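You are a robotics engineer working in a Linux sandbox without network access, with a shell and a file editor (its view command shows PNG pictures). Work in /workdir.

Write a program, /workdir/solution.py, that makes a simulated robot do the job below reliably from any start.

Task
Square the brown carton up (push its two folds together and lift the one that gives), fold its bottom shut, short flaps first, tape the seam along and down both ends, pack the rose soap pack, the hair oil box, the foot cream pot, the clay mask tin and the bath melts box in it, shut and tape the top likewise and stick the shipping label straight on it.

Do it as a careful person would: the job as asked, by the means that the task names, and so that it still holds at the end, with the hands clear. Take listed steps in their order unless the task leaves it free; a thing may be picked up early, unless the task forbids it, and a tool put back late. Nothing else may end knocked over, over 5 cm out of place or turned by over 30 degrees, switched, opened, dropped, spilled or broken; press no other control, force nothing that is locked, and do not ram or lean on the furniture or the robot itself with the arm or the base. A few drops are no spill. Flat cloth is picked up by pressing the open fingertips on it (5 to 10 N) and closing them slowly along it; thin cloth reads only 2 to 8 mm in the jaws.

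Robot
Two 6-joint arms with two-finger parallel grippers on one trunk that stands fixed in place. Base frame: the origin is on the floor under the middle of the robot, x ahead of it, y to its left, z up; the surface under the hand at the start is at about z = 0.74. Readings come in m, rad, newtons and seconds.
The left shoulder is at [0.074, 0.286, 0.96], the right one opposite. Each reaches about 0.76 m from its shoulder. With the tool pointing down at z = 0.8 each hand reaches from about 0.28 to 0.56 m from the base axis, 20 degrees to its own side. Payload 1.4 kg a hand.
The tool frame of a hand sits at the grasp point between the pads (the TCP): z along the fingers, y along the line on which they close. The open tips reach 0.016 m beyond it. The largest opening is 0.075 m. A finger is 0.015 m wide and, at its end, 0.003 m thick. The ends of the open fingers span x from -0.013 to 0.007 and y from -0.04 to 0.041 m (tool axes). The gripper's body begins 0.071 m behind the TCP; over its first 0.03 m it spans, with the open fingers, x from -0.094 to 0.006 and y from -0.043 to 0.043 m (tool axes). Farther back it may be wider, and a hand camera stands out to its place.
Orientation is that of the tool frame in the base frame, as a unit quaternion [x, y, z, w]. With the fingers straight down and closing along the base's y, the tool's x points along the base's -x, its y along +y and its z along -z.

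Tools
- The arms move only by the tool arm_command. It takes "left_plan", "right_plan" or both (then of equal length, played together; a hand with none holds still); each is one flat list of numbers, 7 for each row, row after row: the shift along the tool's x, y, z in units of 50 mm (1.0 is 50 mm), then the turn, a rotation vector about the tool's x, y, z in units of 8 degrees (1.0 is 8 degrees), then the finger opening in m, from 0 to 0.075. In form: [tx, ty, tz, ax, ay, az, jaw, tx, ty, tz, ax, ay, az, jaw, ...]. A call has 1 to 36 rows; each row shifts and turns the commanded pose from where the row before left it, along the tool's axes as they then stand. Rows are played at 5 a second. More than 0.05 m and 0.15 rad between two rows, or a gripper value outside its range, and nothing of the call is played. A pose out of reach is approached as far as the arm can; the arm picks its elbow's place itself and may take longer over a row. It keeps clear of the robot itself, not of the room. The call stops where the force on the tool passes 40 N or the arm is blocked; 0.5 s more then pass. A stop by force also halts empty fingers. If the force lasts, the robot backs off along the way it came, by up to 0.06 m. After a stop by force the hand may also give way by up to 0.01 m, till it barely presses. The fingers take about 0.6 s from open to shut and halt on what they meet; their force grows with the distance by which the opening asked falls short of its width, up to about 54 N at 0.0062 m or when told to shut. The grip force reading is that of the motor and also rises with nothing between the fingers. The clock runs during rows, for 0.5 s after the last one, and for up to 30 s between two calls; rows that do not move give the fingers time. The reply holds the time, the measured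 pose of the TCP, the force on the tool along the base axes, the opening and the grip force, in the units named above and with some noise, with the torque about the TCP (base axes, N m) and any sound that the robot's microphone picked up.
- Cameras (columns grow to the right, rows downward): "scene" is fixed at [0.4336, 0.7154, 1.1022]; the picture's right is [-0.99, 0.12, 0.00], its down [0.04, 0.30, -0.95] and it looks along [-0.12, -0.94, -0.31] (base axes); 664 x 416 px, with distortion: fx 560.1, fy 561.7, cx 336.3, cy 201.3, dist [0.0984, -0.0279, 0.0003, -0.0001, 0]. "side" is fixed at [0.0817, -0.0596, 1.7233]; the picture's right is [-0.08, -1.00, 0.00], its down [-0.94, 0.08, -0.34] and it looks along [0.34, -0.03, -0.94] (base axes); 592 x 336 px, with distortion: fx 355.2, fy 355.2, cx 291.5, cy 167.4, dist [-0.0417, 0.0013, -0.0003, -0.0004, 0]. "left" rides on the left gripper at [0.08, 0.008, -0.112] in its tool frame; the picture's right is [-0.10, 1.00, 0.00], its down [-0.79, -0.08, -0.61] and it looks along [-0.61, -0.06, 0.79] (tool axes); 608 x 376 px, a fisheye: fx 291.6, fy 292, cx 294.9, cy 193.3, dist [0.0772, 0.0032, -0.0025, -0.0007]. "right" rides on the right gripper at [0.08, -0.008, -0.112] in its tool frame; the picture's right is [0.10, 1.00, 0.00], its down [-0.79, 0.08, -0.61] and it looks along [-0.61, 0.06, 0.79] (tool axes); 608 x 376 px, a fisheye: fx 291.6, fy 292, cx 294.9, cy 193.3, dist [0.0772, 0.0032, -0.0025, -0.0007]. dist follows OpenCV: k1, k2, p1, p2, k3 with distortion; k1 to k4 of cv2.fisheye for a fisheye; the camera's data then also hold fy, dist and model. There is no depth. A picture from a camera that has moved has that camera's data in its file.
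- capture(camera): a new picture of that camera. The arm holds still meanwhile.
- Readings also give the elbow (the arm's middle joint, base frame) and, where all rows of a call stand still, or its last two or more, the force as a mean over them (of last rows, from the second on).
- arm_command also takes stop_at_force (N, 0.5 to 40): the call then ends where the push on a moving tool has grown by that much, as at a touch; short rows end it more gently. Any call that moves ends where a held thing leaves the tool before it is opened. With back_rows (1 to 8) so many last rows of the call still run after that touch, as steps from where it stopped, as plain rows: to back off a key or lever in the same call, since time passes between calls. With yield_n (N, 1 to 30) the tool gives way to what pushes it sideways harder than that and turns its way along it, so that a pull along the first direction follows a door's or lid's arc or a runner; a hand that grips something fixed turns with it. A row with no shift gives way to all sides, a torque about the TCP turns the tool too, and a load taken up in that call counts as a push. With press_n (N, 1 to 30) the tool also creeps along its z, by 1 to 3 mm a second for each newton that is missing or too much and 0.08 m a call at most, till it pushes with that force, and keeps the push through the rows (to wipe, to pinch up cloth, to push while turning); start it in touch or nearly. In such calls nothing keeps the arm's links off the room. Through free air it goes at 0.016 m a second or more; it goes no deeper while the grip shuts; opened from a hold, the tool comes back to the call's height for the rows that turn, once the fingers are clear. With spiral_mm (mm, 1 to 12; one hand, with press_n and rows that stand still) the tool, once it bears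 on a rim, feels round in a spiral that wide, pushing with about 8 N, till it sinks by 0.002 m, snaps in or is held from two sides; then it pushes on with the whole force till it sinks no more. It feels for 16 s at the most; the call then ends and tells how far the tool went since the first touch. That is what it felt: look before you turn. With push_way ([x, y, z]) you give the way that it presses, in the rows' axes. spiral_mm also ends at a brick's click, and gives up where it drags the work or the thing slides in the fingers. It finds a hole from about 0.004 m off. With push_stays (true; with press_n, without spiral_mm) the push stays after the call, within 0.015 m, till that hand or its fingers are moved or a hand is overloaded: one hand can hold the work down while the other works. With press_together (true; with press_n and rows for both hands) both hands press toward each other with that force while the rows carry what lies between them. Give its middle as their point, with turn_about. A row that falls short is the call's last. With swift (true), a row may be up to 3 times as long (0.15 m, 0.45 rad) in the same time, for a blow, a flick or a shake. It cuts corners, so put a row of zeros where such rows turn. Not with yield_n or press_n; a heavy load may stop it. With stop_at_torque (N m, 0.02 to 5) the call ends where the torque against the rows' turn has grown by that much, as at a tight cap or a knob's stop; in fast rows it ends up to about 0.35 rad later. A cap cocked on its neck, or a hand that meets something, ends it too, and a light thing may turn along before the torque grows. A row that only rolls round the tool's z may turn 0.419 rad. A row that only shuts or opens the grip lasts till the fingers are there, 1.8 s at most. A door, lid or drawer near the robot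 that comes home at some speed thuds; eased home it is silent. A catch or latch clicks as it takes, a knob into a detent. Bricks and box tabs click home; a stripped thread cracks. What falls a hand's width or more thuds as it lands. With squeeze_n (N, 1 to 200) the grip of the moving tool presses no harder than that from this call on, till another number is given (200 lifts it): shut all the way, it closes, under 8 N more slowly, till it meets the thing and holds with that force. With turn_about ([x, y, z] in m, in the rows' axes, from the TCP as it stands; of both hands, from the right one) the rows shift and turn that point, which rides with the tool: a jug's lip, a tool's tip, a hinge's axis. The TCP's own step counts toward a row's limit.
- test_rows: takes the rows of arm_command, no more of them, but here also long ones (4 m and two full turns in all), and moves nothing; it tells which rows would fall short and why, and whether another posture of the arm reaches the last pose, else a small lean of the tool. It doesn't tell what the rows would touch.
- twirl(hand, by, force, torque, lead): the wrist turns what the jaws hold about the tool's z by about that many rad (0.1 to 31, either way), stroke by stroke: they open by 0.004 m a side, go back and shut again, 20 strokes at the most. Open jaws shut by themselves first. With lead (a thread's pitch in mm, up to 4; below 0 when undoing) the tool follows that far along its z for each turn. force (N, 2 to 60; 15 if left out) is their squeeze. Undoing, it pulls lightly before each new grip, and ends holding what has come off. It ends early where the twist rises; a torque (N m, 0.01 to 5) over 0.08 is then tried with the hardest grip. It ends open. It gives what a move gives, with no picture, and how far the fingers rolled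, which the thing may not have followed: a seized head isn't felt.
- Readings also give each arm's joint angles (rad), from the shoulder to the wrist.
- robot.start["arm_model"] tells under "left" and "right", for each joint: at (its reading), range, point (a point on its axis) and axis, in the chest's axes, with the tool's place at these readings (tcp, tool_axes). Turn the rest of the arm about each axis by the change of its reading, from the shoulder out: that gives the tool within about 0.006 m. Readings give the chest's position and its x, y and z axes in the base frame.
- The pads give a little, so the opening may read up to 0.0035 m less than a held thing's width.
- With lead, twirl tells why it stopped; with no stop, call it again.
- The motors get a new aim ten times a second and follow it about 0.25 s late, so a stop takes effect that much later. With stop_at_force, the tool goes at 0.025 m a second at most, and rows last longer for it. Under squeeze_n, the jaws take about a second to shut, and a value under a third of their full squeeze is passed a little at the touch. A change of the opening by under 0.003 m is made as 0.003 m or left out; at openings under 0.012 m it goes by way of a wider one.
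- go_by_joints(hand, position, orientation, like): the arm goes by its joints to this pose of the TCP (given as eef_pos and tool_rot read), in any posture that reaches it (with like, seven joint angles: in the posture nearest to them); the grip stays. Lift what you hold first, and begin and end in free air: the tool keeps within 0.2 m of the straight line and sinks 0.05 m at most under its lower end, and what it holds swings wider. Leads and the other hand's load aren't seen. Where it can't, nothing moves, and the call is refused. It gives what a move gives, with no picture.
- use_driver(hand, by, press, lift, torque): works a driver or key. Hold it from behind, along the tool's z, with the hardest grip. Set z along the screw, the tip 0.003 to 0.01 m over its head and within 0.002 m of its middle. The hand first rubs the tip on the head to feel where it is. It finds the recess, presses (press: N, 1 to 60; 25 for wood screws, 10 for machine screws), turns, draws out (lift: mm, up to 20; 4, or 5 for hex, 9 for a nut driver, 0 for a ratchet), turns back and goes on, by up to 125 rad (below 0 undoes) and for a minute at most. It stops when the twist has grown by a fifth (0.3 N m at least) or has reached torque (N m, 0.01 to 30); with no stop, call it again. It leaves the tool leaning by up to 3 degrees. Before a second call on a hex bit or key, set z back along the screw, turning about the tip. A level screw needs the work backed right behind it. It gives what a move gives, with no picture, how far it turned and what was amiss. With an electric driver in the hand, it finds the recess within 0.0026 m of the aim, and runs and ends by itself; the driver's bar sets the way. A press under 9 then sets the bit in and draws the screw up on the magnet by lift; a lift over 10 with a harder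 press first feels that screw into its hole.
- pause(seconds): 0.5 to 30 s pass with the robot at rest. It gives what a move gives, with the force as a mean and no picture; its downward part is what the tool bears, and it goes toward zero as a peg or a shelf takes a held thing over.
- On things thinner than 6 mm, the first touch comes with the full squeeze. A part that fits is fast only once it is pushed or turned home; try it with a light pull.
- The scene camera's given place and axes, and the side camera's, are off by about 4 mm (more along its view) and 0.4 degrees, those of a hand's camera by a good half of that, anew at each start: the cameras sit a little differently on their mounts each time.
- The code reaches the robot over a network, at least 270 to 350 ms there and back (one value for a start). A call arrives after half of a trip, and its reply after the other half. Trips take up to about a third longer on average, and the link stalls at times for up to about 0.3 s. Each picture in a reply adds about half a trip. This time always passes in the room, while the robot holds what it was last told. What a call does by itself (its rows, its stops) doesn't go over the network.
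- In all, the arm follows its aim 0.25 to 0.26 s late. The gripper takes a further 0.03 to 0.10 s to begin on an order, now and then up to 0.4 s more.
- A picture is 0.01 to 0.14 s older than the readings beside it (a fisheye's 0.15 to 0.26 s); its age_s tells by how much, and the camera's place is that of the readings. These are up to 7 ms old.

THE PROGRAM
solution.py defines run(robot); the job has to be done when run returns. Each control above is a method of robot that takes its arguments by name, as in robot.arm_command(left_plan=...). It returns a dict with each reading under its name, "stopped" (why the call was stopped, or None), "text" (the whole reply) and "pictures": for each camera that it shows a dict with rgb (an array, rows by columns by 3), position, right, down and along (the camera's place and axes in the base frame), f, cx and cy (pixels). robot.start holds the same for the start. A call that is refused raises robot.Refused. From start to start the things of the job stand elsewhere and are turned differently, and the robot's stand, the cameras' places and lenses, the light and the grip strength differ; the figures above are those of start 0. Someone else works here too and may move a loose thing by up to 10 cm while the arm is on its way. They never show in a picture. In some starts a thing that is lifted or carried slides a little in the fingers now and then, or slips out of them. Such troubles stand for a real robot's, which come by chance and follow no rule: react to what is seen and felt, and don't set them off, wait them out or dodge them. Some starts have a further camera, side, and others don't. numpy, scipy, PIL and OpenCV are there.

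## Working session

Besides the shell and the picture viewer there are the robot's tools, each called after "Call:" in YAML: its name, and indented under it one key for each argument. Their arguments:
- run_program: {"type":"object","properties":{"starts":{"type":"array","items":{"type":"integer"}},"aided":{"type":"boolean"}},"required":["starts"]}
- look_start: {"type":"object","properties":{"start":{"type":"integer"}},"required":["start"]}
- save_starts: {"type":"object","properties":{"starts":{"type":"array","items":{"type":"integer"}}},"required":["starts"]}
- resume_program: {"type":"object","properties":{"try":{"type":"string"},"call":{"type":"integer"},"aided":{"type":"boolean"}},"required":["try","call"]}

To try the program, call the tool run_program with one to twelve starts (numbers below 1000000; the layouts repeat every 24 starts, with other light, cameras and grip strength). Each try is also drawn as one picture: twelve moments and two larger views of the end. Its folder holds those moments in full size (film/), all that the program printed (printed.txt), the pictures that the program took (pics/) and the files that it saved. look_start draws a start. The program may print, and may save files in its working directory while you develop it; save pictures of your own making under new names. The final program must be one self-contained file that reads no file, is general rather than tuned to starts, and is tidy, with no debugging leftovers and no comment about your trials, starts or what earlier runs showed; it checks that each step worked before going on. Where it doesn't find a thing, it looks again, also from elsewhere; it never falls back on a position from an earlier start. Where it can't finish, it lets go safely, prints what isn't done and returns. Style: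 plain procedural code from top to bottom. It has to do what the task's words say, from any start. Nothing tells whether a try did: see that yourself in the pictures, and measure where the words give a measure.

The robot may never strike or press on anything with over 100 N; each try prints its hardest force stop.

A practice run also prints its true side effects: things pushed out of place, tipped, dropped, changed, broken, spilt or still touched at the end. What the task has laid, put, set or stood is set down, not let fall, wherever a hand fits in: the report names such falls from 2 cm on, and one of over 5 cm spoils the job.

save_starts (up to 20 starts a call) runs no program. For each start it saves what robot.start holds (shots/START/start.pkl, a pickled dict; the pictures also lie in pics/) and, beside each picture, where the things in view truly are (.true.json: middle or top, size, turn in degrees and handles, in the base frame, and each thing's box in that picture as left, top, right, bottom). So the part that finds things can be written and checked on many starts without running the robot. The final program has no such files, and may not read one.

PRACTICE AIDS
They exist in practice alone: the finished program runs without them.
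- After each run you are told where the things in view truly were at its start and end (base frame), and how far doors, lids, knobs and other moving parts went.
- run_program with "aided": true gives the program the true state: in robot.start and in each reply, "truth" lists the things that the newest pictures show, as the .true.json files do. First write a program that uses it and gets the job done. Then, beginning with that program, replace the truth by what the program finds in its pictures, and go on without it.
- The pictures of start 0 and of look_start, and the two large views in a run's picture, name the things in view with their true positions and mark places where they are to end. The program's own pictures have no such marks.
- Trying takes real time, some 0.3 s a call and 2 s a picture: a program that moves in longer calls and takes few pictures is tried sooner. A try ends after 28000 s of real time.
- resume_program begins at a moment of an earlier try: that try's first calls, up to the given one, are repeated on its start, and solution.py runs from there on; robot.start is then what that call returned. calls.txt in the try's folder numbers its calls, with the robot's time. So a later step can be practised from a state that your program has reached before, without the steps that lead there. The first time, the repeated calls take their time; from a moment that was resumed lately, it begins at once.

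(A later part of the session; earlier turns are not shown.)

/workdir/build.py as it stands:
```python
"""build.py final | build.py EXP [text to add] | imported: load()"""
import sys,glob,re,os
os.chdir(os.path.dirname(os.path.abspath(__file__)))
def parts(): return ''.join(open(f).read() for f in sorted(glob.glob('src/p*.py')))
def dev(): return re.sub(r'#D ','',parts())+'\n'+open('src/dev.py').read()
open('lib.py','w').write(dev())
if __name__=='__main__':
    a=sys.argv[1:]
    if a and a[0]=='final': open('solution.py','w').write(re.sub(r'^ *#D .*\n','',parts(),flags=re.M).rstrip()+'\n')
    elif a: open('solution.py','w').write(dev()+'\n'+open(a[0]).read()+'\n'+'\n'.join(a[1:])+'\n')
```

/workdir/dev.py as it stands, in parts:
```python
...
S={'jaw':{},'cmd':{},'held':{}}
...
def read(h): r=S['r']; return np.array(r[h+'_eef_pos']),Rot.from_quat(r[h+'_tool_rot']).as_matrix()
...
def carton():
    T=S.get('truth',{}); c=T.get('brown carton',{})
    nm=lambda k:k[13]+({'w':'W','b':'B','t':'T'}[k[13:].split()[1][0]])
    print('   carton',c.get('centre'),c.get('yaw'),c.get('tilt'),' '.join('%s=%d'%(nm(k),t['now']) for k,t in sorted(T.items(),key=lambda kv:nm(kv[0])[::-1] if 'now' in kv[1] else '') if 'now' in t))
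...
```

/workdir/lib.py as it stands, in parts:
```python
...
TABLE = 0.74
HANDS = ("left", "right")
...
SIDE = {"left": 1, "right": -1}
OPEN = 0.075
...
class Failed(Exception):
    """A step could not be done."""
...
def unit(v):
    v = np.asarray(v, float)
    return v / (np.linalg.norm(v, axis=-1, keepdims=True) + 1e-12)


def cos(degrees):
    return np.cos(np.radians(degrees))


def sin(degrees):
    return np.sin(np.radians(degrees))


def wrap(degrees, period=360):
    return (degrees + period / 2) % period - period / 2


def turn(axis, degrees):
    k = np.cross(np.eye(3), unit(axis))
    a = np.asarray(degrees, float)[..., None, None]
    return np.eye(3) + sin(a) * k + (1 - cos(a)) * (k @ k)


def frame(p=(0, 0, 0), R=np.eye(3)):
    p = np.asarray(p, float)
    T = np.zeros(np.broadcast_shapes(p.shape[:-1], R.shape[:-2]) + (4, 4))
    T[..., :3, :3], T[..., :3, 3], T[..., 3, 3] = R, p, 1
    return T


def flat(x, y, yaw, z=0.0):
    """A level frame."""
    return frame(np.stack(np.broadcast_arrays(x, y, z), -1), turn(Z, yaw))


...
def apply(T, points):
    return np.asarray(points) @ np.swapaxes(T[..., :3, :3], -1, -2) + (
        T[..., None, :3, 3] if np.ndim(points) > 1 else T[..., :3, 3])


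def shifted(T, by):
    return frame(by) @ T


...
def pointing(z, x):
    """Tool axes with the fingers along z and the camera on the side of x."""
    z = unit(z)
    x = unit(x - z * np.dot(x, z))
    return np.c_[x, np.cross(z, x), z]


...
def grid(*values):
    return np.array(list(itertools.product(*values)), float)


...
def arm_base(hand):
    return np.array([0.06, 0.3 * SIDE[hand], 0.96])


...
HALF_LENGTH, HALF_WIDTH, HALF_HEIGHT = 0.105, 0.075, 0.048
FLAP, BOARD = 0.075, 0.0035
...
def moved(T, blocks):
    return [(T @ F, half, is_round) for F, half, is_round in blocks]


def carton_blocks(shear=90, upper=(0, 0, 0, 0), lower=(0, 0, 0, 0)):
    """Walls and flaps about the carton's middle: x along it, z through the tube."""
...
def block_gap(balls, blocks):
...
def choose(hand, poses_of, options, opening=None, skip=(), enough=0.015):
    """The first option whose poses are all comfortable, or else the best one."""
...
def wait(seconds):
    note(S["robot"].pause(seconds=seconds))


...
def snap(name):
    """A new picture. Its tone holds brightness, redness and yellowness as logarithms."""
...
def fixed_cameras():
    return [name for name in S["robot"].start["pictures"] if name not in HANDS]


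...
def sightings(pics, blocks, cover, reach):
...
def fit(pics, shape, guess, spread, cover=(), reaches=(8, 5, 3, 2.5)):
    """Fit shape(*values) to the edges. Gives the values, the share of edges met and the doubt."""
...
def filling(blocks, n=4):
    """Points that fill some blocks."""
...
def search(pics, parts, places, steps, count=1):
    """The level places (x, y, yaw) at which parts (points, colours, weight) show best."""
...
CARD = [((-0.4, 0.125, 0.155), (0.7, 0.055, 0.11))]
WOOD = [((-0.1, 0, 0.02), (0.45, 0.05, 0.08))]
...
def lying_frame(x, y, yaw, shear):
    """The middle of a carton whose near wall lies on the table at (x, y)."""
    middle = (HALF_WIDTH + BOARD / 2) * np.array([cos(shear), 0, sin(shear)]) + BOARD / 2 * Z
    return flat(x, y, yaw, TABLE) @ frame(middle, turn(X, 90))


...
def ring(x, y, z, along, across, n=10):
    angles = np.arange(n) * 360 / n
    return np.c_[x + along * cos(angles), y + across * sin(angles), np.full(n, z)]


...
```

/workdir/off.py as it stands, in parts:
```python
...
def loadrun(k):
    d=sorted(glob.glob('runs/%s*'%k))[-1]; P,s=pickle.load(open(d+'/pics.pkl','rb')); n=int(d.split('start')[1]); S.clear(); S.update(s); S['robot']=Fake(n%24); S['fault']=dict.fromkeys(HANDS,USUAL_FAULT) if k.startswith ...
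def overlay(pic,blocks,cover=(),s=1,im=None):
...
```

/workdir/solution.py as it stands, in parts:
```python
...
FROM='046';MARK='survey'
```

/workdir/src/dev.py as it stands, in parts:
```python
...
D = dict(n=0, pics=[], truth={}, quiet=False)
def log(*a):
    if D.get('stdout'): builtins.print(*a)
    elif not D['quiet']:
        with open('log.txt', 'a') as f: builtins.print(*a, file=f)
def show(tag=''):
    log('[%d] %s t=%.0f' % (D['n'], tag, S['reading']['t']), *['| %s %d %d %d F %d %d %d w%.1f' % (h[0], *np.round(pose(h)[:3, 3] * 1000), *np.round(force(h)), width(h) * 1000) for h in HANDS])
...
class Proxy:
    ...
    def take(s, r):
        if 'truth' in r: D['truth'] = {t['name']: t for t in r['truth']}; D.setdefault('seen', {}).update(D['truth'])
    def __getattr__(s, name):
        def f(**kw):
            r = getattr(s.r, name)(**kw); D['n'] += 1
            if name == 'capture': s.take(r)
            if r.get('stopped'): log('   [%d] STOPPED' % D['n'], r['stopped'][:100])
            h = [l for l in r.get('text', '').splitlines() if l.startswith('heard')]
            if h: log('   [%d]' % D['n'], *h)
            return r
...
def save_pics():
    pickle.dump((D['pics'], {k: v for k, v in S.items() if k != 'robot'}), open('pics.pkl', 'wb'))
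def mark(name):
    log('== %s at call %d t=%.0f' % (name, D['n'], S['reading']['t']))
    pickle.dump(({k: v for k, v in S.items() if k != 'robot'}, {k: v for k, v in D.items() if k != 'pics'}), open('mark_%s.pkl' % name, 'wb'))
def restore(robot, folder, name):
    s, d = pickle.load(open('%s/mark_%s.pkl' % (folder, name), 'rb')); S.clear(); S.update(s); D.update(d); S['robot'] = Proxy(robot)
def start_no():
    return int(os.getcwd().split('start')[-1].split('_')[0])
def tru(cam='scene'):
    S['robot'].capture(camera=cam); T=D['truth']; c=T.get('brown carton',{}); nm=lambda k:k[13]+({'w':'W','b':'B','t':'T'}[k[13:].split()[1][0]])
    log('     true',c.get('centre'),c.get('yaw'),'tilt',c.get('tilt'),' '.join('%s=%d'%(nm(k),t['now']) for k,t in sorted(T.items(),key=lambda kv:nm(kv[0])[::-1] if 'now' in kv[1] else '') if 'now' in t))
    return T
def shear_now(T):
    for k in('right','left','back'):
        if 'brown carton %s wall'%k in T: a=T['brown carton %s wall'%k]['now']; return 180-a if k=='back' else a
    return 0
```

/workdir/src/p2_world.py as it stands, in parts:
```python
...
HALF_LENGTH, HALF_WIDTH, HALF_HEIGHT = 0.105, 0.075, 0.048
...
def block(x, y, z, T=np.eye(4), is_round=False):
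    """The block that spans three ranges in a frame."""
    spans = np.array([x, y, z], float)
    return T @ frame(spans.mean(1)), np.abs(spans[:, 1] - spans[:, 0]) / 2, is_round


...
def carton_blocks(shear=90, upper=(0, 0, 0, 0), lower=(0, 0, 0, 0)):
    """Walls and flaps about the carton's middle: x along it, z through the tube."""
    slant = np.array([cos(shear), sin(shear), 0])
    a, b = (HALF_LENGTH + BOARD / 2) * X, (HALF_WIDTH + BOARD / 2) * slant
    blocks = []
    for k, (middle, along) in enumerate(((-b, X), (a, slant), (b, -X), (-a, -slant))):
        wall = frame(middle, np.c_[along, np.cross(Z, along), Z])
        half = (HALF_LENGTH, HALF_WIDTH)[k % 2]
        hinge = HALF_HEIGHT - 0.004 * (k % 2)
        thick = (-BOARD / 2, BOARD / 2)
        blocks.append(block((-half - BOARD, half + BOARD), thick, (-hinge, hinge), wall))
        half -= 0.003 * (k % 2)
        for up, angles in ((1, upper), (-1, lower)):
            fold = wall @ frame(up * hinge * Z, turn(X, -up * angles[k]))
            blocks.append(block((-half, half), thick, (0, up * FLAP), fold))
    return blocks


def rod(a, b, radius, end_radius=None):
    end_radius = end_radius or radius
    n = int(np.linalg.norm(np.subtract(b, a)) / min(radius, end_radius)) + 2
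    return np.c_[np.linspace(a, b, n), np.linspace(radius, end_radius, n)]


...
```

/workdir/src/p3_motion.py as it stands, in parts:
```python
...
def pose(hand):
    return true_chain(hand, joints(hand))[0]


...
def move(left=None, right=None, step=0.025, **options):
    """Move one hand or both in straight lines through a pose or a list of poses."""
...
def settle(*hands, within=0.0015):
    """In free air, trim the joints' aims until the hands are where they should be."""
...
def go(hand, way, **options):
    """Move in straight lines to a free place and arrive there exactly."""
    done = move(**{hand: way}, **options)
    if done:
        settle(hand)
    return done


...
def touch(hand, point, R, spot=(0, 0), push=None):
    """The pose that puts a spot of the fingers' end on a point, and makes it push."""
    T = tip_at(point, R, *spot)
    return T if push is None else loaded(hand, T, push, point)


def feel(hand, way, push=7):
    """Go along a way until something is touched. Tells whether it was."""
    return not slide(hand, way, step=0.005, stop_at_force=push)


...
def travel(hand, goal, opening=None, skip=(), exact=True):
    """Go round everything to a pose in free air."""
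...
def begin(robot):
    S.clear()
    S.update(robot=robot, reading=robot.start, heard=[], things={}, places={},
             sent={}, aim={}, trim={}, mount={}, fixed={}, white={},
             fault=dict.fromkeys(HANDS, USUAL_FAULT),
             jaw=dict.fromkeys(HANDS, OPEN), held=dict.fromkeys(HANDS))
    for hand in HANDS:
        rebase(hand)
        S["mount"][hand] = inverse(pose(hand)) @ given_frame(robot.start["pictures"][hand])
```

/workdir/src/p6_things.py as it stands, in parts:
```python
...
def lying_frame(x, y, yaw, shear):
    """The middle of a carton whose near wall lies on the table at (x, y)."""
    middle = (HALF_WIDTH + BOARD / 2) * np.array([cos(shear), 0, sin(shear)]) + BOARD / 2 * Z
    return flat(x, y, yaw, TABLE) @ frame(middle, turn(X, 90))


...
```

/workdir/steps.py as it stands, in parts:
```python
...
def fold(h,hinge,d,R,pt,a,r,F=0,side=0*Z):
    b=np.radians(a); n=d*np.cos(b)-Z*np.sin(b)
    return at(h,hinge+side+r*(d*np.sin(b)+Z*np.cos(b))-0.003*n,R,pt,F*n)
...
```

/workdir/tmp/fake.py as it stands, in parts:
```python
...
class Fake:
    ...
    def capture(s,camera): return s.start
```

```bash
cd /workdir; git init -q 2>/dev/null; git add -A src build.py exp off.py 2>/dev/null; git commit -qm snap 2>/dev/null; git mv src/p8_square.py src/p9a_square.py 2>/dev/null || mv src/p8_square.py src/p9a_square.py
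cat > src/p8_track.py <<'E'
# ---------------------------------------------------------- keeping track of things
# The carton's frame lies on the table under it: s (axis u) runs along it to the
# right, and t (axis v) across it, away from the robot.

def axes():
    R = turn(Z, S["places"]["carton"][2])
    return R[:, 0], R[:, 1]


def at(s, t, z):
    return apply(flat(*S["places"]["carton"][:3], TABLE), [s, t, z])


def lying(x, y, yaw, shear):
    return moved(lying_frame(x, y, yaw, shear), carton_blocks(shear, lower=S["lower"]))


def hinge_height():
    """How high the upper rim of the standing carton is over the table."""
    return 2 * HALF_HEIGHT + (BOARD / 2 if S["lower"][0] else FLAP)


def standing(x, y, yaw, shear, *upper):
    T = flat(x, y, yaw, TABLE + hinge_height() - HALF_HEIGHT)
    return moved(T, carton_blocks(shear, upper, S["lower"]))


def expect(shape, *values):
    """Note the form that the carton has, or should have by now."""
    S["shape"], S["places"]["carton"] = shape, np.array(values, float)
    S["things"]["carton"] = shape(*values)


def all_but(*names):
    return [b for name, some in S["things"].items() if name not in names for b in some]


def look_at(hand, target, away=0.2):
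    """Bring a hand's camera to where it has a good view of a point."""
    out = unit((target - arm_base(hand)) * [1, 1, 0])

    def viewing(more, swing, lean):
        way = turn(Z, swing * SIDE[hand]) @ out
        z = sin(lean) * way - cos(lean) * Z
        return [frame(target - (away + more) * z, pointing(z, -way))]

    how, _ = choose(hand, viewing, grid([0, 0.06, 0.12], [0, -25, 25], [35, 20, 50, 5]), enough=0.02)
    travel(hand, viewing(*how)[0], exact=False)


def snaps(*hands):
    return [snap(name) for name in (*fixed_cameras(), *hands)]


def support(pics, blocks, cover):
    """The share of a shape's edges that the pictures show."""
    weights = [each[-1] for each in sightings(pics, blocks, cover, 2)]
    return sum(w.sum() for w in weights) / (sum(len(w) for w in weights) + 10)


def fit_carton(pics, guess):
    spread = [0.015, 0.015, 5, 6, 8, 8, 8, 8][:len(guess)]
    return fit(pics, S["shape"], guess, spread, all_but("carton"), (12, 8, 5, 3, 2.5))[:2]


def search_carton(pics):
    """Guesses at where the carton has got to, by its colour."""
    x, y, yaw, *form = S["places"]["carton"]
    inside = filling(S["shape"](0, 0, 0, *form), 3)
    low, high = inside.min(0), inside.max(0)
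    around = ring(*(low + high)[:2] / 2, TABLE, *(high - low)[:2] * 0.65 + 0.02, 16)
    near = np.arange(-0.12, 0.13, 0.03)
    found = search(pics, [(inside, CARD, 0.85), (around, WOOD, 0.15)],
                   grid(x + near, y + near, yaw + np.arange(-30, 31, 10)), (0.03, 0.03, 10), 2)
    return [np.r_[place + [0, 0, more], form] for place, _ in found for more in (0, -12, 12)]


def see_carton(*hands, scan=()):
    """Find the carton anew, scanning some values (index, choices). Tells whether it has moved."""
    before = S["places"]["carton"]
    for attempt in range(3):
        pics = snaps(*hands)
        values = before.copy()
        for k, choices in scan:
            tries = [np.where(np.arange(len(values)) == k, choice, values) for choice in choices]
            values = max(tries, key=lambda v: support(pics, S["shape"](*v), all_but("carton")))
        values, share = fit_carton(pics, values)
        #D log("   seen", values, "%.2f" % share, compare(values))
        if share < 0.42:
            values, share = max([(values, share)] + [fit_carton(pics, guess)
                                for guess in search_carton(pics)], key=lambda each: each[1])
            #D log("   searched", values, "%.2f" % share, compare(values))
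        if share > 0.3:
            expect(S["shape"], *values)
            return np.linalg.norm((values - before)[:3] * [1, 1, 0.003]) > 0.015
        hands = [hand for hand in HANDS if hand not in S["busy"]]
        for hand in hands:
            look_at(hand, at(0, 0, 0.08), 0.24 + 0.06 * attempt)
    raise Failed("the carton is not seen")


def approach(hovers, opening):
    """Bring hands to the poses that hovers() gives, anew if the carton turns out to have moved."""
    for _ in range(4):
        poses = hovers()
        for hand, T in poses.items():
            travel(hand, T, opening, exact=False)
        if not see_carton(*poses):
            return
    raise Failed("the carton does not stay in its place")


E
cat > src/p9a_square.py <<'E'
# ------------------------------------------------------- squaring the carton up

def leaning(lean, out):
    """Tool axes that point down, lean toward the carton's left end and reach outward."""
    v = axes()[1]
    return turn(v, lean) @ pointing(sin(out) * v - cos(out) * Z, -v)


def fold_stop(out, t, lean, s=-0.113, z=0.0, push=None):
    """The shut left fingers on the table at the left fold."""
    return touch("left", at(s, t, z), leaning(-lean, out), (0.007, 0.003), push)


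def fold_lifter(out, t, s, z, push=None):
    """The shut right fingers with a corner of their end at the right fold."""
    return touch("right", at(s, t, z), leaning(20, out), (0.007, 0.003), push)


def choose_stop():
    def stop_poses(*how):
        return [fold_stop(*how, -0.115, 0.01), fold_stop(*how, -0.125, 0.1)]

    return choose("left", stop_poses, grid([15, 30, 45], [-0.02, -0.045, 0.02], [34, 30, 24]),
                  0, ("carton", "table", "arm"), 0.008)[0]


def crack_open(level):
    """Push the folds together and lift the right one. Tells whether the carton gave."""
    how = {}

    def lifter_poses(*way):
        return [fold_lifter(*way, s, z) for s, z in ((0.26, 0.01), (0.26, 0.08), (0.18, 0.13))]

    def hovers():
        how["left"] = choose_stop()
        how["right"] = choose("right", lifter_poses, grid([20, 35, 5], [-0.01, -0.035, 0.02]),
                              0, ("carton", "table", "arm"), 0.008)[0]
        return {"left": fold_stop(*how["left"], z=0.09),
                "right": fold_lifter(*how["right"], 0.262, 0.09)}

    approach(hovers, 0.0)
    L, R, u = how["left"], how["right"], axes()[0]
    move(fold_stop(*L, z=0.006), fold_lifter(*R, 0.263, 0.009))
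    settle(*HANDS, within=0.001)
    feel("left", -0.012 * Z)
    move(fold_stop(*L, push=-3 * Z), fold_lifter(*R, 0.26, level), step=0.005)
    settle("right", within=0.0007)
    move(right=fold_lifter(*R, 0.254, level), step=0.005)
    settle("right", within=0.0007)

    def pushed(height, newtons):
        reach = np.sqrt(0.36 ** 2 - height ** 2)
        along = (reach * u + height * Z) / 0.36
        return (fold_stop(*L, push=0.7 * max(newtons - 4, 0) * u - (3 + 0.2 * newtons) * Z),
                fold_lifter(*R, reach - 0.109, height + level, -newtons * along))

    def gap():
        return np.linalg.norm(apply(pose("left"), 0.016 * Z) - apply(pose("right"), 0.016 * Z))

    move(*zip(pushed(0, 0), pushed(0.002, 4), pushed(0.02, 6)), step=0.005)
    move(*pushed(0.08, 7), step=0.015)
    before = gap()
    for newtons in range(13, 32, 3):
        move(*pushed(0.08, newtons), step=0.005)
        gave = gap() < before - 0.001 * newtons
        #D log("   %d N gap %.1f" % (newtons, 1000 * (before - gap())))
        if gave:
            break
    if gave:
        arc = [fold_lifter(*R, 0.103 + 0.15 * cos(shear), 0.003 + 0.15 * sin(shear), -push * u)
               for shear, push in ((45, 5), (62, 3), (50, 0), (25, 0))]
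        move([fold_stop(*L, push=-3 * Z)] * len(arc), arc, step=0.015)
    else:
        move(*zip(pushed(0.08, 5), pushed(0.005, 3)), step=0.015)
    move([fold_stop(*L, -0.118, 0.005), fold_stop(*L, -0.12, 0.09)],
         [fold_lifter(*R, 0.262, 0.06), fold_lifter(*R, 0.262, 0.13)])
    return gave


def on_corner(out, t, shear, shift=0.0, push=None):
    """The open right hand on the upper right corner of the lying carton."""
    depth = np.interp(shear, [30, 60, 105, 135], [0.012, 0.02, 0.02, 0.014])
    lean = np.degrees(np.arcsin(depth / OPEN)) + np.interp(shear, [45, 75], [4, 0])
    s, z = 0.105 + 0.15 * cos(shear), 0.007 + 0.15 * sin(shear) - depth
    if shear > 90 - lean:
        s += (BOARD + (depth - BOARD) * -cos(shear)) / sin(shear)
    else:
        s += BOARD * sin(shear) - (depth - BOARD - BOARD * cos(shear)) * np.tan(np.radians(lean))
    return touch("right", at(s + shift, t, z), leaning(lean, out), (0.007, -OPEN / 2), push)


def lean_over(deepest):
    """Lean the opened carton well past square, so that it springs back to square."""
    first = S["places"]["carton"][3]
    how = {}

    def corner_poses(*way):
        return [on_corner(*way, shear) for shear in (first, 60, 90, deepest)]

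    def hovers():
        how["left"] = choose_stop()
        how["right"] = choose("right", corner_poses, grid([20, 35, 5], [-0.005, -0.03]),
                              OPEN, ("carton", "arm"), 0.008)[0]
        return {"right": shifted(on_corner(*how["right"], first, 0.02), 0.06 * Z)}

    def crowded(shift):
        x, y, yaw, _ = S["places"]["carton"]
        sweep = shifted(frame(), shift * axes()[0])
        points = filling(moved(sweep, lying(x, y, yaw, deepest))[9:], 6)
        return block_gap(np.c_[points, np.full(len(points), 0.012)], all_but("carton")) < 0

    approach(hovers, OPEN)
    L, R, u = how["left"], how["right"], axes()[0]
    shift = next((shift for shift in (0, 0.02, 0.04) if not crowded(shift)), 0.05)
    #D log("   shift", shift)
    if first < 75:
        travel("left", fold_stop(*L, -0.118, 0.06), 0.0, exact=False)
        go("left", fold_stop(*L, -0.116, 0.006))
        feel("left", -0.012 * Z)
    move(right=[on_corner(*R, first, 0.02), on_corner(*R, first, 0.005)])
    if first < 75:
        arc = [on_corner(*R, shear, 0, -push * u - down * Z) for shear, push, down in
               ((30, 2, 0), (45, 3, 0), (60, 3, 1), (75, 3, 3), (85, 3, 4)) if shear > first]
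        move([fold_stop(*L, push=-3 * Z)] * len(arc), arc, step=0.015)
        #D show("85"); tru()
        if shift:
            move([fold_stop(*L, -0.113, 0.012, 3 * u), fold_stop(*L, shift - 0.113, 0.012, 6 * u)],
                 [on_corner(*R, 85, 0, -3 * u - 4 * Z), on_corner(*R, 85, shift, -u - 4 * Z)], step=0.01)
            #D show("shifted"); tru()
        move(right=on_corner(*R, 85, shift, -3 * u - 8 * Z))
        move(left=[fold_stop(*L, shift - 0.125, 0.015), fold_stop(*L, -0.15, 0.1),
                   fold_stop(*L, -0.25, 0.19)])
    move(right=[on_corner(*R, shear, shift, -push * u - down * Z) for shear, push, down in
                ((95, 3, 8), (105, 2, 8), (120, 1, 6), (deepest, 0, 4))], step=0.012)
    #D show("deep"); tru()
    move(right=[on_corner(*R, 115, shift), on_corner(*R, 95, shift),
                shifted(on_corner(*R, 85, shift), 0.02 * Z),
                shifted(on_corner(*R, 85, shift), 0.1 * Z)], step=0.015)
    expect(lying, *at(shift, 0, 0)[:2], S["places"]["carton"][2], 90)
    see_carton(*HANDS, scan=[(3, range(60, 112, 5))])


def square_up():
    S["lower"] = (0, 0, 0, 0)
    expect(flat_carton, *S["places"]["carton"])
    for level in (0.0092, 0.0104, 0.0082, 0.0096, 0.011, 0.0088):
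        if crack_open(level):
            expect(lying, *at(-0.005, 0, 0)[:2], S["places"]["carton"][2], 20)
            see_carton(*HANDS, scan=[(3, range(2, 40, 3))])
            if S["places"]["carton"][3] > 10:
                break
            expect(flat_carton, *S["places"]["carton"][:3])
    else:
        raise Failed("the carton does not open")
    for deepest in (132, 135, 135):
        lean_over(deepest)
        if S["places"]["carton"][3] > 84:
            return
    raise Failed("the carton does not stay square")


E
cat >> src/dev.py <<'E'
def compare(v):
    T=D['truth']; c=T.get('brown carton'); out=''
    if c:
        p=np.array(c['centre'])
        if S['shape'] is standing: p=p+0.07675*turn(Z,c['yaw']+shear_now(T))[:,0]*(1 if not S['lower'][0] else 1)
        out='err %d %d yaw %.1f' % (*np.round((v[:2]-p[:2])*1000), wrap(v[2]-c['yaw'],180))
    return out+' sh %d'%shear_now(T)+angles(T)
def angles(T):
    return ''.join(' %s%s=%d'%(k[13],k[13:].split()[1][0].upper(),t['now']) for k,t in sorted(T.items()) if 'flap' in k and abs(t['now'])>2)
def tru(cam='scene'):
    S['robot'].capture(camera=cam); T=D['truth']; c=T.get('brown carton',{})
    log('     true',c.get('centre'),c.get('yaw'),'tilt',c.get('tilt'),'sh %d'%shear_now(T)+angles(T))
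    return T
E
python3 - <<'E'
import re
s=open('/workdir/src/dev.py').read()
a=s.index("def tru(cam='scene'):"); b=s.index("def shear_now")
s=s[:a]+s[b:]
s=s.replace("if 'truth' in r: D['truth'] = {t['name']: t for t in r['truth']}; D.setdefault('seen', {}).update(D['truth'])",
"""if 'truth' in r:
            if D.get('tn') != D['n'] - 1: D['truth'] = {}
            D['truth'] = {**D['truth'], **{t['name']: t for t in r['truth']}}; D['tn'] = D['n']; D.setdefault('seen', {}).update(D['truth'])""")
s=s.replace("if r.get('stopped'): log('   [%d] STOPPED' % D['n'], r['stopped'][:100])","if r.get('stopped'): log('   [%d] STOPPED' % D['n'], 'touch' if 'as was asked' in r['stopped'] else r['stopped'][:100])")
s=s.replace("S['robot'] = Proxy(robot)","S['robot'] = Proxy(robot); S.setdefault('busy', [])")
open('/workdir/src/dev.py','w').write(s)
s=open('/workdir/src/p3_motion.py').read()
s=s.replace("white={},","white={}, busy=[],")
open('/workdir/src/p3_motion.py','w').write(s)
E
cat > lg.sh <<'E'
#!/bin/bash
# lg.sh NNN [grep -v pattern]
cd /workdir; for d in $(ls -d runs/$1*); do echo "## $d"; grep -v "calibrate\|^found\|^travel\|STOPPED touch${2:+\|$2}" $d/log.txt | awk '/^     true/{sub(/^ +true/," T"); printf "%s",$0;next}{printf "\n%s",$0}' | tr -s ' ' | cut -c1-${W:-190} | tail -${N:-200}; echo; grep -A22 Traceback $d/printed.txt | tail -6; done
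E
cat > exp/r.py <<'E'
import glob
def run(robot):
    restore(robot, glob.glob('/workdir/runs/%s_start%d' % (FROM, start_no()))[0], MARK)
    try:
        for name, step in STEPS.items(): step(); mark(name)
    except Failed as e: log('FAILED', e)
    finally: save_pics()
E
python3 build.py exp/r.py "FROM='046';MARK='survey';STEPS=dict(square=square_up)"
```

```text
(no output)
```

Call:
resume_program:
  try: "046_start6"
  call: 48
  aided: true

```text
start 6: the program crashed; ended at 236 s after 60 calls; force stops 0; side effects: none; picture: runs/057_start6/film.png
truly, at the start (base frame, m): brown carton middle [0.525, -0.155, 0.742], turned -90.0 degrees; rose soap pack middle [0.443, 0.167, 0.754], turned 77.0 degrees; brown carton inside top [0.483, -0.155, 0.818], turned -90.0 degrees; hair oil box middle [0.535, 0.183, 0.757], turned 78.0 degrees; foot cream pot middle [0.4, -0.02, 0.759], turned -7.0 degrees; clay mask tin middle [0.543, 0.063, 0.754], turned 20.0 degrees; bath melts box middle [0.421, 0.079, 0.758], turned 4.0 degrees; shipping label middle [0.64, 0.115, 0.815], turned -90.0 degrees; purple face cloth middle [0.452, 0.385, 0.768], its own corners [[0.475, 0.497, 0.743], [0.511, 0.38, 0.745], [0.418, 0.271, 0.743], [0.516, 0.402, 0.786]], 21% lying open; brown carton left bottom flap middle [0.443, -0.125, 0.748], turned to 0.0 degrees (shut 90.0, open 0.0); brown carton front bottom flap middle [0.439, -0.155, 0.742], turned to 0.0 degrees (shut 90.0, open 0.0); brown carton back bottom flap middle [0.439, -0.305, 0.751], turned to 0.0 degrees (shut 90.0, open 0.0); brown carton left wall middle [0.525, -0.125, 0.748], turned to 2.0 degrees (shut 90.0, open 0.0); brown carton right bottom flap middle [0.443, -0.335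, 0.744], turned to -0.0 degrees (shut 90.0, open 0.0); brown carton back wall middle [0.525, -0.305, 0.751], turned to 178.0 degrees (shut 90.0, open 0.0); brown carton left top flap middle [0.607, -0.125, 0.748], turned to 0.0 degrees (shut 90.0, open 0.0)
truly, at the end (base frame, m): brown carton middle [0.53, -0.049, 0.742], turned -90.0 degrees; rose soap pack middle [0.443, 0.167, 0.754], turned 77.0 degrees; brown carton inside top [0.488, -0.049, 0.818], turned -90.0 degrees; hair oil box middle [0.535, 0.183, 0.757], turned 78.0 degrees; foot cream pot middle [0.377, 0.04, 0.759], turned 15.0 degrees; clay mask tin middle [0.544, 0.086, 0.754], turned 27.0 degrees; bath melts box middle [0.421, 0.082, 0.758], turned 0.0 degrees; shipping label middle [0.64, 0.115, 0.815], turned -90.0 degrees; brown carton back bottom flap middle [0.444, -0.15, 0.857], turned to 0.0 degrees (shut 90.0, open 0.0); brown carton left bottom flap middle [0.447, 0.007, 0.8], turned to 0.2 degrees (shut 90.0, open 0.0); brown carton back wall middle [0.53, -0.15, 0.857], turned to 132.3 degrees (shut 90.0, open 0.0); brown carton left wall middle [0.53, 0.007, 0.8], turned to 47.7 degrees (shut 90.0, open 0.0); brown carton front bottom flap middle [0.443, -0.049, 0.742], turned to 0.4 degrees (shut 90.0, open 0.0); brown carton right bottom flap middle [0.448, -0.206, 0.798], turned to -0.0 degrees (shut 90.0, open 0.0); brown carton back top flap middle [0.616, -0.15, 0.857], turned to 0.0 degrees (shut 90.0, open 0.0); brown carton left top flap middle [0.612, 0.006, 0.799], turned to 2.5 degrees (shut 90.0, open 0.0)
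truly, parts that move: brown carton left bottom flap turns from 90 (shut) to 0 (open) degrees: 0 at the start, 0 to 0.2 on the way, 0.2 at the end; brown carton front bottom flap turns from 90 (shut) to 0 (open) degrees: 0 at the start, 0 to 0.4 on the way, 0.4 at the end; brown carton back bottom flap turns from 90 (shut) to 0 (open) degrees: 0 at the start, 0 to 0 on the way, 0 at the end; brown carton left wall turns from 90 (shut) to 0 (open) degrees: 2 at the start, 2 to 90.2 on the way, 47.7 at the end; brown carton right bottom flap turns from 90 (shut) to 0 (open) degrees: -0 at the start, -0 to -0 on the way, -0 at the end; brown carton back wall turns from 90 (shut) to 0 (open) degrees: 178 at the start, 48.3 to 178 on the way, 132.3 at the end; brown carton left top flap turns from 90 (shut) to 0 (open) degrees: 0 at the start, 0 to 2.5 on the way, 2.5 at the end; brown carton right wall turns from 90 (shut) to 0 (open) degrees: 2 at the start, 2 to 131.7 on the way, 47.7 at the end
Traceback (most recent call last):
  File "solution.py", line 1454, in run
    finally: save_pics()
             ~~~~~~~~~^^
  File "solution.py", line 1422, in save_pics
    pickle.dump((D['pics'], {k: v for k, v in S.items() if k != 'robot'}), open('pics.pkl', 'wb'))
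    ~~~~~~~~~~~^^^^^^^^^^^^^^^^^^^^^^^^^^^^^^^^^^^^^^^^^^^^^^^^^^^^^^^^^^^^^^^^^^^^^^^^^^^^^^^^^^^
_pickle.PicklingError: Can't pickle <function lying at 0x7ff67bf807c0>: import of module '<run_path>' failed
```

```bash
cd /workdir; ./lg.sh 057
```

```text
## runs/057_start6

choose left stop_poses [15. -0.02 34. ] ease 0.024
choose right lifter_poses [20. -0.01] ease 0.017
 seen [ 0.525 -0.153 -89.566] 0.72 err 0 2 yaw 0.4 sh 2
 13 N gap 3.1
 16 N gap 4.6
 19 N gap 22.1
 seen [ 0.525 -0.149 -90.473 20.046] 0.68 err 0 2 yaw -0.5 sh 18
choose left stop_poses [15. -0.02 34. ] ease 0.019
choose right corner_poses [20. -0.005] ease 0.037
 seen [ 0.53 -0.148 -90.213 17.929] 0.88 err 5 3 yaw -0.2 sh 18
 shift 0.05
[78] 85 t=187 | l 513 -26 754 F 3 1 6 w0.0 | r 525 -230 904 F 0 -3 4 w75.0 T [0.527, -0.142, 0.743] -88.0 tilt 1 sh 85
[80] shifted t=190 | l 514 -89 774 F -6 6 0 w0.0 | r 524 -285 904 F -4 -2 3 w74.7 T [0.527, -0.207, 0.742] -88.0 tilt 0 sh 89
[84] deep t=198 | l 514 109 942 F -1 0 -1 w0.0 | r 517 -182 869 F -2 0 3 w74.7 T [0.523, -0.193, 0.742] -89.0 tilt 0 sh 131
 seen [ 0.529 -0.202 -88.995 75.852] 0.59 err 1 -5 yaw 0.0 sh 73
choose left stop_poses [15. -0.02 34. ] ease 0.033
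choose right corner_poses [20. -0.005] ease 0.037
 seen [ 0.531 -0.186 -88.434 70.333] 0.85 err 3 11 yaw 0.6 sh 73
choose left stop_poses [15. -0.02 34. ] ease 0.033
choose right corner_poses [20. -0.005] ease 0.037
 seen [ 0.532 -0.185 -88.343 69.8 ] 0.80 err 4 12 yaw 0.7 sh 73
 shift 0.02
[94] deep t=213 | l 514 108 943 F 1 0 0 w0.0 | r 515 -218 867 F -3 -14 15 w74.4 T [0.528, -0.048, 0.742] -90.0 tilt 0 sh 44
 seen [ 0.535 -0.214 -89.543 94.194] 0.22 err 5 -165 yaw 0.5 sh 47 lT=2
 searched [ 0.598 -0.114 -91.201 92.684] 0.23 err 68 -65 yaw -1.2 sh 47 lT=2
choose left viewing [ 0. 0. 50.] ease 0.033
choose right viewing [ 0. 0. 35.] ease 0.037
 seen [ 0.541 -0.207 -89.166 112.773] 0.22 err 11 -158 yaw 0.8 sh 47
 searched [ 0.488 -0.14 -89.786 86.224] 0.29 err -42 -91 yaw 0.2 sh 47
choose left viewing [ 0. 0. 50.] ease 0.033
choose right viewing [ 0. 0. 35.] ease 0.037
 seen [ 0.539 -0.21 -90.881 110.928] 0.20 err 9 -161 yaw -0.9 sh 47
 searched [ 0.539 -0.21 -90.881 110.928] 0.20 err 9 -161 yaw -0.9 sh 47
choose left viewing [ 0. 0. 50.] ease 0.033
choose right viewing [ 0. 0. 35.] ease 0.029
FAILED the carton is not seen

    finally: save_pics()
             ~~~~~~~~~^^
  File "solution.py", line 1422, in save_pics
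    pickle.dump((D['pics'], {k: v for k, v in S.items() if k != 'robot'}), open('pics.pkl', 'wb'))
    ~~~~~~~~~~~^^^^^^^^^^^^^^^^^^^^^^^^^^^^^^^^^^^^^^^^^^^^^^^^^^^^^^^^^^^^^^^^^^^^^^^^^^^^^^^^^^^
_pickle.PicklingError: Can't pickle <function lying at 0x7ff67bf807c0>: import of module '<run_path>' failed
```

```bash
cd /workdir; cut -c1-150 runs/020_start3/log.txt | tail -34; grep -n "def K" -A8 runs/020_start3/solution.py | cut -c1-220; grep "parts that move" runs/020_start3/*.txt | cut -c1-1500
```

```text
   carton [0.375, -0.105, 0.742] -90.0 0 bB=0 fB=0 lB=0 rB=0 rT=0 bW=163 lW=16 rW=16
[36] th 30 t=44 | l 348 14 756 F 0 0 6 w0.0 | r 353 -311 839 F 0 -4 -1 w75.1
   carton [0.376, -0.104, 0.742] -89.0 0 bB=0 fB=0 lB=0 rB=0 rT=0 bW=152 lW=27 rW=27
[38] th 45 t=46 | l 348 14 756 F -1 0 5 w0.0 | r 353 -286 865 F 0 -3 -2 w75.1
   carton [0.376, -0.104, 0.742] -89.0 0 bB=0 fB=0 lB=0 rB=0 lT=0 bW=137 lW=42 rW=42
[40] th 60 t=49 | l 348 14 756 F -1 1 5 w0.0 | r 352 -253 886 F 1 -3 -2 w75.1
   carton [0.377, -0.105, 0.747] -89.0 3 bB=0 lB=0 rB=0 lT=0 rT=0 bW=126 lW=54 rW=54
[42] th 75 t=51 | l 348 14 756 F 0 -1 5 w0.0 | r 358 -210 905 F -1 -8 8 w75.1
   carton [0.38, -0.105, 0.747] -87.0 2 bB=0 fB=0 lB=0 rB=0 lT=0 bW=106 lW=73 rW=73
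[44] th 90 t=53 | l 348 14 756 F -1 1 5 w0.0 | r 351 -173 903 F 0 -2 7 w75.1
   carton [0.378, -0.106, 0.743] -88.0 1 bB=0 fB=0 lB=0 rB=0 lT=0 bW=85 lW=94 rW=94
[49] th 105 t=59 | l 300 179 912 F 0 -1 -2 w0.0 | r 350 -141 897 F -2 -1 7 w75.1
   carton [0.378, -0.105, 0.742] -88.0 0 bB=0 fB=0 lB=0 rB=0 bT=0 rT=0 bW=71 rW=108
[51] th 120 t=61 | l 300 179 912 F 1 0 -1 w0.0 | r 348 -111 882 F -2 0 3 w75.1
   carton [0.378, -0.105, 0.742] -88.0 0 bB=0 fB=0 lB=0 rB=0 bT=0 rT=0 bW=57 rW=122
[53] th 135 t=63 | l 300 179 912 F 1 0 -1 w0.0 | r 352 -117 865 F 0 2 4 w75.1
   carton [0.382, -0.13, 0.742] -88.0 0 bB=0 fB=0 rB=0 bT=0 rT=0 bW=45 lW=134 rW=134
   STOPPED stopped in row 5 (right hand): the force on the tool passed its limit at 42 N (the reading
[55] th 150 t=66 | l 300 179 912 F 0 0 1 w0.0 | r 355 -125 859 F 1 -1 6 w75.1
   carton [0.382, -0.132, 0.742] -88.0 0 bB=0 fB=0 rB=0 bT=0 fT=1 rT=0 bW=45 rW=135
   STOPPED stopped in row 6 (right hand): the force on the tool passed its limit at 60 N (the reading
[57] th 163 t=70 | l 300 179 912 F 0 0 1 w0.0 | r 357 -127 858 F 2 0 5 w75.1
   carton [0.382, -0.132, 0.742] -88.0 0 bB=0 fB=0 rB=0 bT=0 fT=1 rT=0 bW=45 rW=135
[60] th 150 t=72 | l 300 179 912 F -1 0 -1 w0.0 | r 355 -128 854 F -4 -4 26 w75.1
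   carton [0.382, -0.132, 0.742] -88.0 0 bB=0 fB=0 rB=0 bT=0 fT=1 rT=0 bW=45 rW=135
[62] th 135 t=75 | l 300 179 912 F 0 -1 1 w0.0 | r 354 -125 866 F -2 -2 2 w75.1
   carton [0.382, -0.132, 0.742] -88.0 0 bB=0 fB=0 rB=0 bT=0 fT=1 rT=0 bW=45 rW=135
[64] th 120 t=77 | l 300 179 912 F 0 0 0 w0.0 | r 349 -133 885 F 0 1 -2 w75.1
   carton [0.382, -0.132, 0.742] -88.0 0 bB=0 fB=0 rB=0 bT=0 rT=0 bW=55 lW=124 rW=124
[66] th 100 t=79 | l 300 179 912 F 0 0 0 w0.0 | r 350 -178 906 F 2 0 0 w75.1
   carton [0.382, -0.132, 0.742] -88.0 0 bB=0 fB=0 rB=0 bT=0 rT=0 bW=75 lW=104 rW=104
[68]  t=81 | l 300 179 912 F 0 0 -1 w0.0 | r 355 -208 955 F 0 0 -2 w75.1
   carton [0.382, -0.132, 0.742] -88.0 0 bB=0 fB=0 lB=0 rB=0 bT=0 rT=0 bW=87 rW=92
   carton [0.382, -0.132, 0.742] -88.0 0 bB=0 lB=0 rB=0 bT=0 rT=0 bW=87 lW=92 rW=92
12:    def K(th,d,lam=None,F=None,shift=0):
13-        t=np.radians(th); cs,cz=0.105+0.15*np.cos(t),0.7437+0.15*np.sin(t); z=cz+0.004-d
14-        lam=np.degrees(np.arcsin(d/0.075)) if lam is None else lam
15-        if th>90-lam: s=cs+(z-cz)/np.tan(t)+0.004/np.sin(t)
16-        else: s=cs+0.004*np.sin(t)-(cz-0.004*np.cos(t)-z)*np.tan(np.radians(lam))
17-        return at('right',P(s+shift,z),lean(lam,22),-0.0375,F)
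18-    jgo('left',Lf(-0.114,0.88),jaw=0); jgo('right',Rt(0.262,0.86),jaw=w)
19-    go(left=Lf(-0.114,0.753),right=Rt(0.262,0.759)); show()
20-    move(left=Lf(-0.109,0.743,(0,-5)),right=Rt(0.262,0.7485,(0,-3)),step=0.005,keep=True); show('down'); cap('right'); cap('left')
```

```bash
cd /workdir; python3 - <<'E'
s=open('src/p2_world.py').read()
a=s.index("    a, b = (HALF_LENGTH + BOARD / 2) * X"); b=s.index("def rod(")
s=s[:a]+'''    a, b = HALF_LENGTH * X, HALF_WIDTH * slant
    blocks = []
    for k, (middle, along) in enumerate(((-b, X), (a, slant), (b, -X), (-a, -slant))):
        inward = np.cross(Z, along)
        wall = frame(middle - BOARD / 2 * inward, np.c_[along, inward, Z])
        half = (HALF_LENGTH, HALF_WIDTH)[k % 2]
        hinge = HALF_HEIGHT - 0.004 * (k % 2)
        thick = (-BOARD / 2, BOARD / 2)
        blocks.append(block((-half, half), thick, (-hinge, hinge), wall))
        half -= 0.003 * (k % 2)
        for up, angles in ((1, upper), (-1, lower)):
            fold = wall @ frame(up * hinge * Z, turn(X, -up * angles[k]))
            blocks.append(block((-half, half), thick, (0, up * FLAP), fold))
    return blocks


'''+s[b:]
open('src/p2_world.py','w').write(s)
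s=open('src/p6_things.py').read()
s=s.replace("middle = (HALF_WIDTH + BOARD / 2) * np.array([cos(shear), 0, sin(shear)]) + BOARD / 2 * Z","middle = HALF_WIDTH * np.array([cos(shear), 0, sin(shear)]) + BOARD * Z")
open('src/p6_things.py','w').write(s)
s=open('src/dev.py').read()
s=s.replace("{k: v for k, v in S.items() if k != 'robot'}","plain()").replace("S.setdefault('busy', [])","S.setdefault('busy', []); S['shape'] = globals().get(S.get('shape'))")
s+='''def plain(): return {k: getattr(v, '__name__', v) for k, v in S.items() if k != 'robot'}
'''
open('src/dev.py','w').write(s)
s=open('off.py').read()
s=s.replace("S['robot']=Fake(n%24); S['fault']=","S['shape']=globals().get(S.get('shape')); S['robot']=Fake(n%24); S['fault']=")
open('off.py','w').write(s)
s=open('src/p9a_square.py').read()
a=s.index("def lean_over(deepest):"); b=s.index("def square_up():")
s=s[:a]+'''def lean_over():
    """Lean the opened carton well past square, so that it springs back to square."""
    how = {}

    def corner_poses(*way):
        return [on_corner(*way, shear) for shear in (S["places"]["carton"][3], 60, 90, 135)]

    def hovers():
        how["left"] = choose_stop()
        how["right"] = choose("right", corner_poses, grid([20, 35, 5], [-0.005, -0.03]),
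                              OPEN, ("carton", "arm"), 0.008)[0]
        return {"right": shifted(on_corner(*how["right"], S["places"]["carton"][3], 0.025), 0.06 * Z)}

    def crowded(shift):
        points = filling(lying(*at(shift, 0, 0)[:2], yaw, 135)[9:], 6)
        return block_gap(np.c_[points, np.full(len(points), 0.012)], all_but("carton")) < 0

    approach(hovers, OPEN)
    L, R, u = how["left"], how["right"], axes()[0]
    yaw, first = S["places"]["carton"][2:]
    shift = next((shift for shift in (0, 0.02) if not crowded(shift)), 0.04)
    #D log("   shift", shift)
    travel("left", fold_stop(*L, -0.122, 0.06), 0.0, exact=False)
    go("left", fold_stop(*L, -0.118, 0.006))
    feel("left", -0.012 * Z)
    move(right=[shifted(on_corner(*R, first, 0.025), 0.003 * Z), on_corner(*R, first, 0.005)])
    arc = [on_corner(*R, shear, -0.003, -push * u - down * Z) for shear, push, down in
           ((30, 2, 0), (45, 3, 0), (60, 3, 1), (75, 3, 3), (85, 3, 4)) if shear > min(first, 80)]
    move([fold_stop(*L, -0.116, push=-3 * Z)] * len(arc), arc, step=0.015)
    if shift:
        move([fold_stop(*L, -0.114, 0.008, 2 * u), fold_stop(*L, shift - 0.114, 0.008, 4 * u)],
             [on_corner(*R, 85, 0, -3 * u - 4 * Z), on_corner(*R, 85, shift, -u - 4 * Z)], step=0.01)
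        #D show("shifted"); tru()
    move(right=on_corner(*R, 85, shift, -3 * u - 8 * Z))
    move(left=[fold_stop(*L, shift - 0.125, 0.015), fold_stop(*L, -0.15, 0.1),
               fold_stop(*L, -0.25, 0.19)])
    move(right=[on_corner(*R, shear, shift, -push * u - down * Z) for shear, push, down in
                ((95, 3, 8), (105, 2, 8), (120, 1, 6), (134, 0, 5))], step=0.012)
    #D show("deep"); tru()
    wait(15)
    move(right=[on_corner(*R, 120, shift), on_corner(*R, 100, shift),
                shifted(on_corner(*R, 92, shift + 0.01), 0.02 * Z),
                shifted(on_corner(*R, 85, shift + 0.01), 0.1 * Z)], step=0.015)
    expect(lying, *at(shift, 0, 0)[:2], yaw, 85)
    see_carton(*HANDS, scan=[(3, range(60, 112, 5))])


'''+s[b:]
s=s.replace('''    for deepest in (132, 135, 135):
        lean_over(deepest)
        if S["places"]["carton"][3] > 84:''','''    for enough in (78, 72, 68):
        lean_over()
        if S["places"]["carton"][3] > enough:''')
open('src/p9a_square.py','w').write(s)
E
python3 build.py exp/r.py "FROM='046';MARK='survey';STEPS=dict(square=square_up)"
```

```text
(no output)
```

Call:
resume_program:
  try: "046_start6"
  call: 48
  aided: true

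```text
start 6: the program ran to its end; ended at 236 s after 50 calls; force stops 0; side effects: none; picture: runs/058_start6/film.png
truly, at the start (base frame, m): brown carton middle [0.525, -0.155, 0.742], turned -90.0 degrees; rose soap pack middle [0.443, 0.167, 0.754], turned 77.0 degrees; brown carton inside top [0.483, -0.155, 0.818], turned -90.0 degrees; hair oil box middle [0.535, 0.183, 0.757], turned 78.0 degrees; foot cream pot middle [0.4, -0.02, 0.759], turned -7.0 degrees; clay mask tin middle [0.543, 0.063, 0.754], turned 20.0 degrees; bath melts box middle [0.421, 0.079, 0.758], turned 4.0 degrees; shipping label middle [0.64, 0.115, 0.815], turned -90.0 degrees; purple face cloth middle [0.452, 0.385, 0.768], its own corners [[0.475, 0.497, 0.743], [0.511, 0.38, 0.745], [0.418, 0.271, 0.743], [0.516, 0.402, 0.786]], 21% lying open; brown carton left bottom flap middle [0.443, -0.125, 0.748], turned to 0.0 degrees (shut 90.0, open 0.0); brown carton front bottom flap middle [0.439, -0.155, 0.742], turned to 0.0 degrees (shut 90.0, open 0.0); brown carton back bottom flap middle [0.439, -0.305, 0.751], turned to 0.0 degrees (shut 90.0, open 0.0); brown carton left wall middle [0.525, -0.125, 0.748], turned to 2.0 degrees (shut 90.0, open 0.0); brown carton right bottom flap middle [0.443, -0.335, 0.744], turned to -0.0 degrees (shut 90.0, open 0.0); brown carton back wall middle [0.525, -0.305, 0.751], turned to 178.0 degrees (shut 90.0, open 0.0); brown carton left top flap middle [0.607, -0.125, 0.748], turned to 0.0 degrees (shut 90.0, open 0.0)
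truly, at the end (base frame, m): brown carton middle [0.529, -0.048, 0.742], turned -91.0 degrees; rose soap pack middle [0.443, 0.167, 0.754], turned 77.0 degrees; brown carton inside top [0.487, -0.047, 0.818], turned -91.0 degrees; hair oil box middle [0.535, 0.183, 0.757], turned 78.0 degrees; foot cream pot middle [0.377, 0.035, 0.759], turned 29.0 degrees; clay mask tin middle [0.543, 0.09, 0.754], turned 26.0 degrees; bath melts box middle [0.423, 0.089, 0.758], turned -1.0 degrees; shipping label middle [0.64, 0.115, 0.815], turned -90.0 degrees; brown carton left bottom flap middle [0.447, 0.0, 0.791], turned to 0.5 degrees (shut 90.0, open 0.0); brown carton back bottom flap middle [0.441, -0.165, 0.838], turned to 0.0 degrees (shut 90.0, open 0.0); brown carton left wall middle [0.53, -0.001, 0.791], turned to 37.8 degrees (shut 90.0, open 0.0); brown carton front bottom flap middle [0.443, -0.047, 0.742], turned to 0.3 degrees (shut 90.0, open 0.0); brown carton back wall middle [0.527, -0.166, 0.838], turned to 142.2 degrees (shut 90.0, open 0.0); brown carton right bottom flap middle [0.444, -0.212, 0.788], turned to -0.0 degrees (shut 90.0, open 0.0); brown carton left top flap middle [0.612, -0.003, 0.79], turned to 1.5 degrees (shut 90.0, open 0.0); brown carton right wall middle [0.526, -0.214, 0.788], turned to 37.8 degrees (shut 90.0, open 0.0)
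truly, parts that move: brown carton left bottom flap turns from 90 (shut) to 0 (open) degrees: 0 at the start, 0 to 0.5 on the way, 0.5 at the end; brown carton front bottom flap turns from 90 (shut) to 0 (open) degrees: 0 at the start, 0 to 0.3 on the way, 0.3 at the end; brown carton back bottom flap turns from 90 (shut) to 0 (open) degrees: 0 at the start, 0 to 0 on the way, 0 at the end; brown carton left wall turns from 90 (shut) to 0 (open) degrees: 2 at the start, 2 to 90.3 on the way, 37.8 at the end; brown carton right bottom flap turns from 90 (shut) to 0 (open) degrees: -0 at the start, -0 to -0 on the way, -0 at the end; brown carton back wall turns from 90 (shut) to 0 (open) degrees: 178 at the start, 89.7 to 178 on the way, 142.2 at the end; brown carton left top flap turns from 90 (shut) to 0 (open) degrees: 0 at the start, 0 to 1.5 on the way, 1.5 at the end; brown carton right wall turns from 90 (shut) to 0 (open) degrees: 2 at the start, 2 to 90.3 on the way, 37.8 at the end
```

```bash
cd /workdir; ./lg.sh 058 choose
```

```text
## runs/058_start6

 seen [ 0.525 -0.153 -89.536] 0.71 err 0 2 yaw 0.5 sh 2
 13 N gap 4.7
 16 N gap 19.7
 seen [ 0.524 -0.149 -89.522 19.256] 0.79 err -1 0 yaw 0.5 sh 18
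 seen [ 0.524 -0.151 -89.085 18.542] 0.80 err -1 -2 yaw 0.9 sh 18
 shift 0.04
[79] shifted t=190 | l 506 -71 766 F -4 6 0 w0.0 | r 522 -273 906 F -2 -2 3 w74.7 T [0.528, -0.186, 0.748] -88.0 tilt 3 sh 89
[83] deep t=197 | l 502 109 944 F 1 1 -1 w0.0 | r 506 -169 884 F -7 -13 32 w75.0 T [0.526, -0.046, 0.742] -91.0 tilt 0 sh 69
 seen [ 0.526 -0.19 -88.785 94.449] 0.16 err -3 -142 yaw 2.2 sh 37
 searched [ 0.58 -0.129 -73.708 82.821] 0.17 err 51 -81 yaw 17.3 sh 37
 seen [ 0.523 -0.174 -89.729 94.832] 0.19 err -6 -126 yaw 1.3 sh 37
 searched [ 0.523 -0.174 -89.729 94.832] 0.19 err -6 -126 yaw 1.3 sh 37
 seen [ 0.529 -0.194 -89.358 100.21 ] 0.24 err 0 -146 yaw 1.6 sh 37
 searched [ 0.529 -0.194 -89.358 100.21 ] 0.24 err 0 -146 yaw 1.6 sh 37
FAILED the carton is not seen
```

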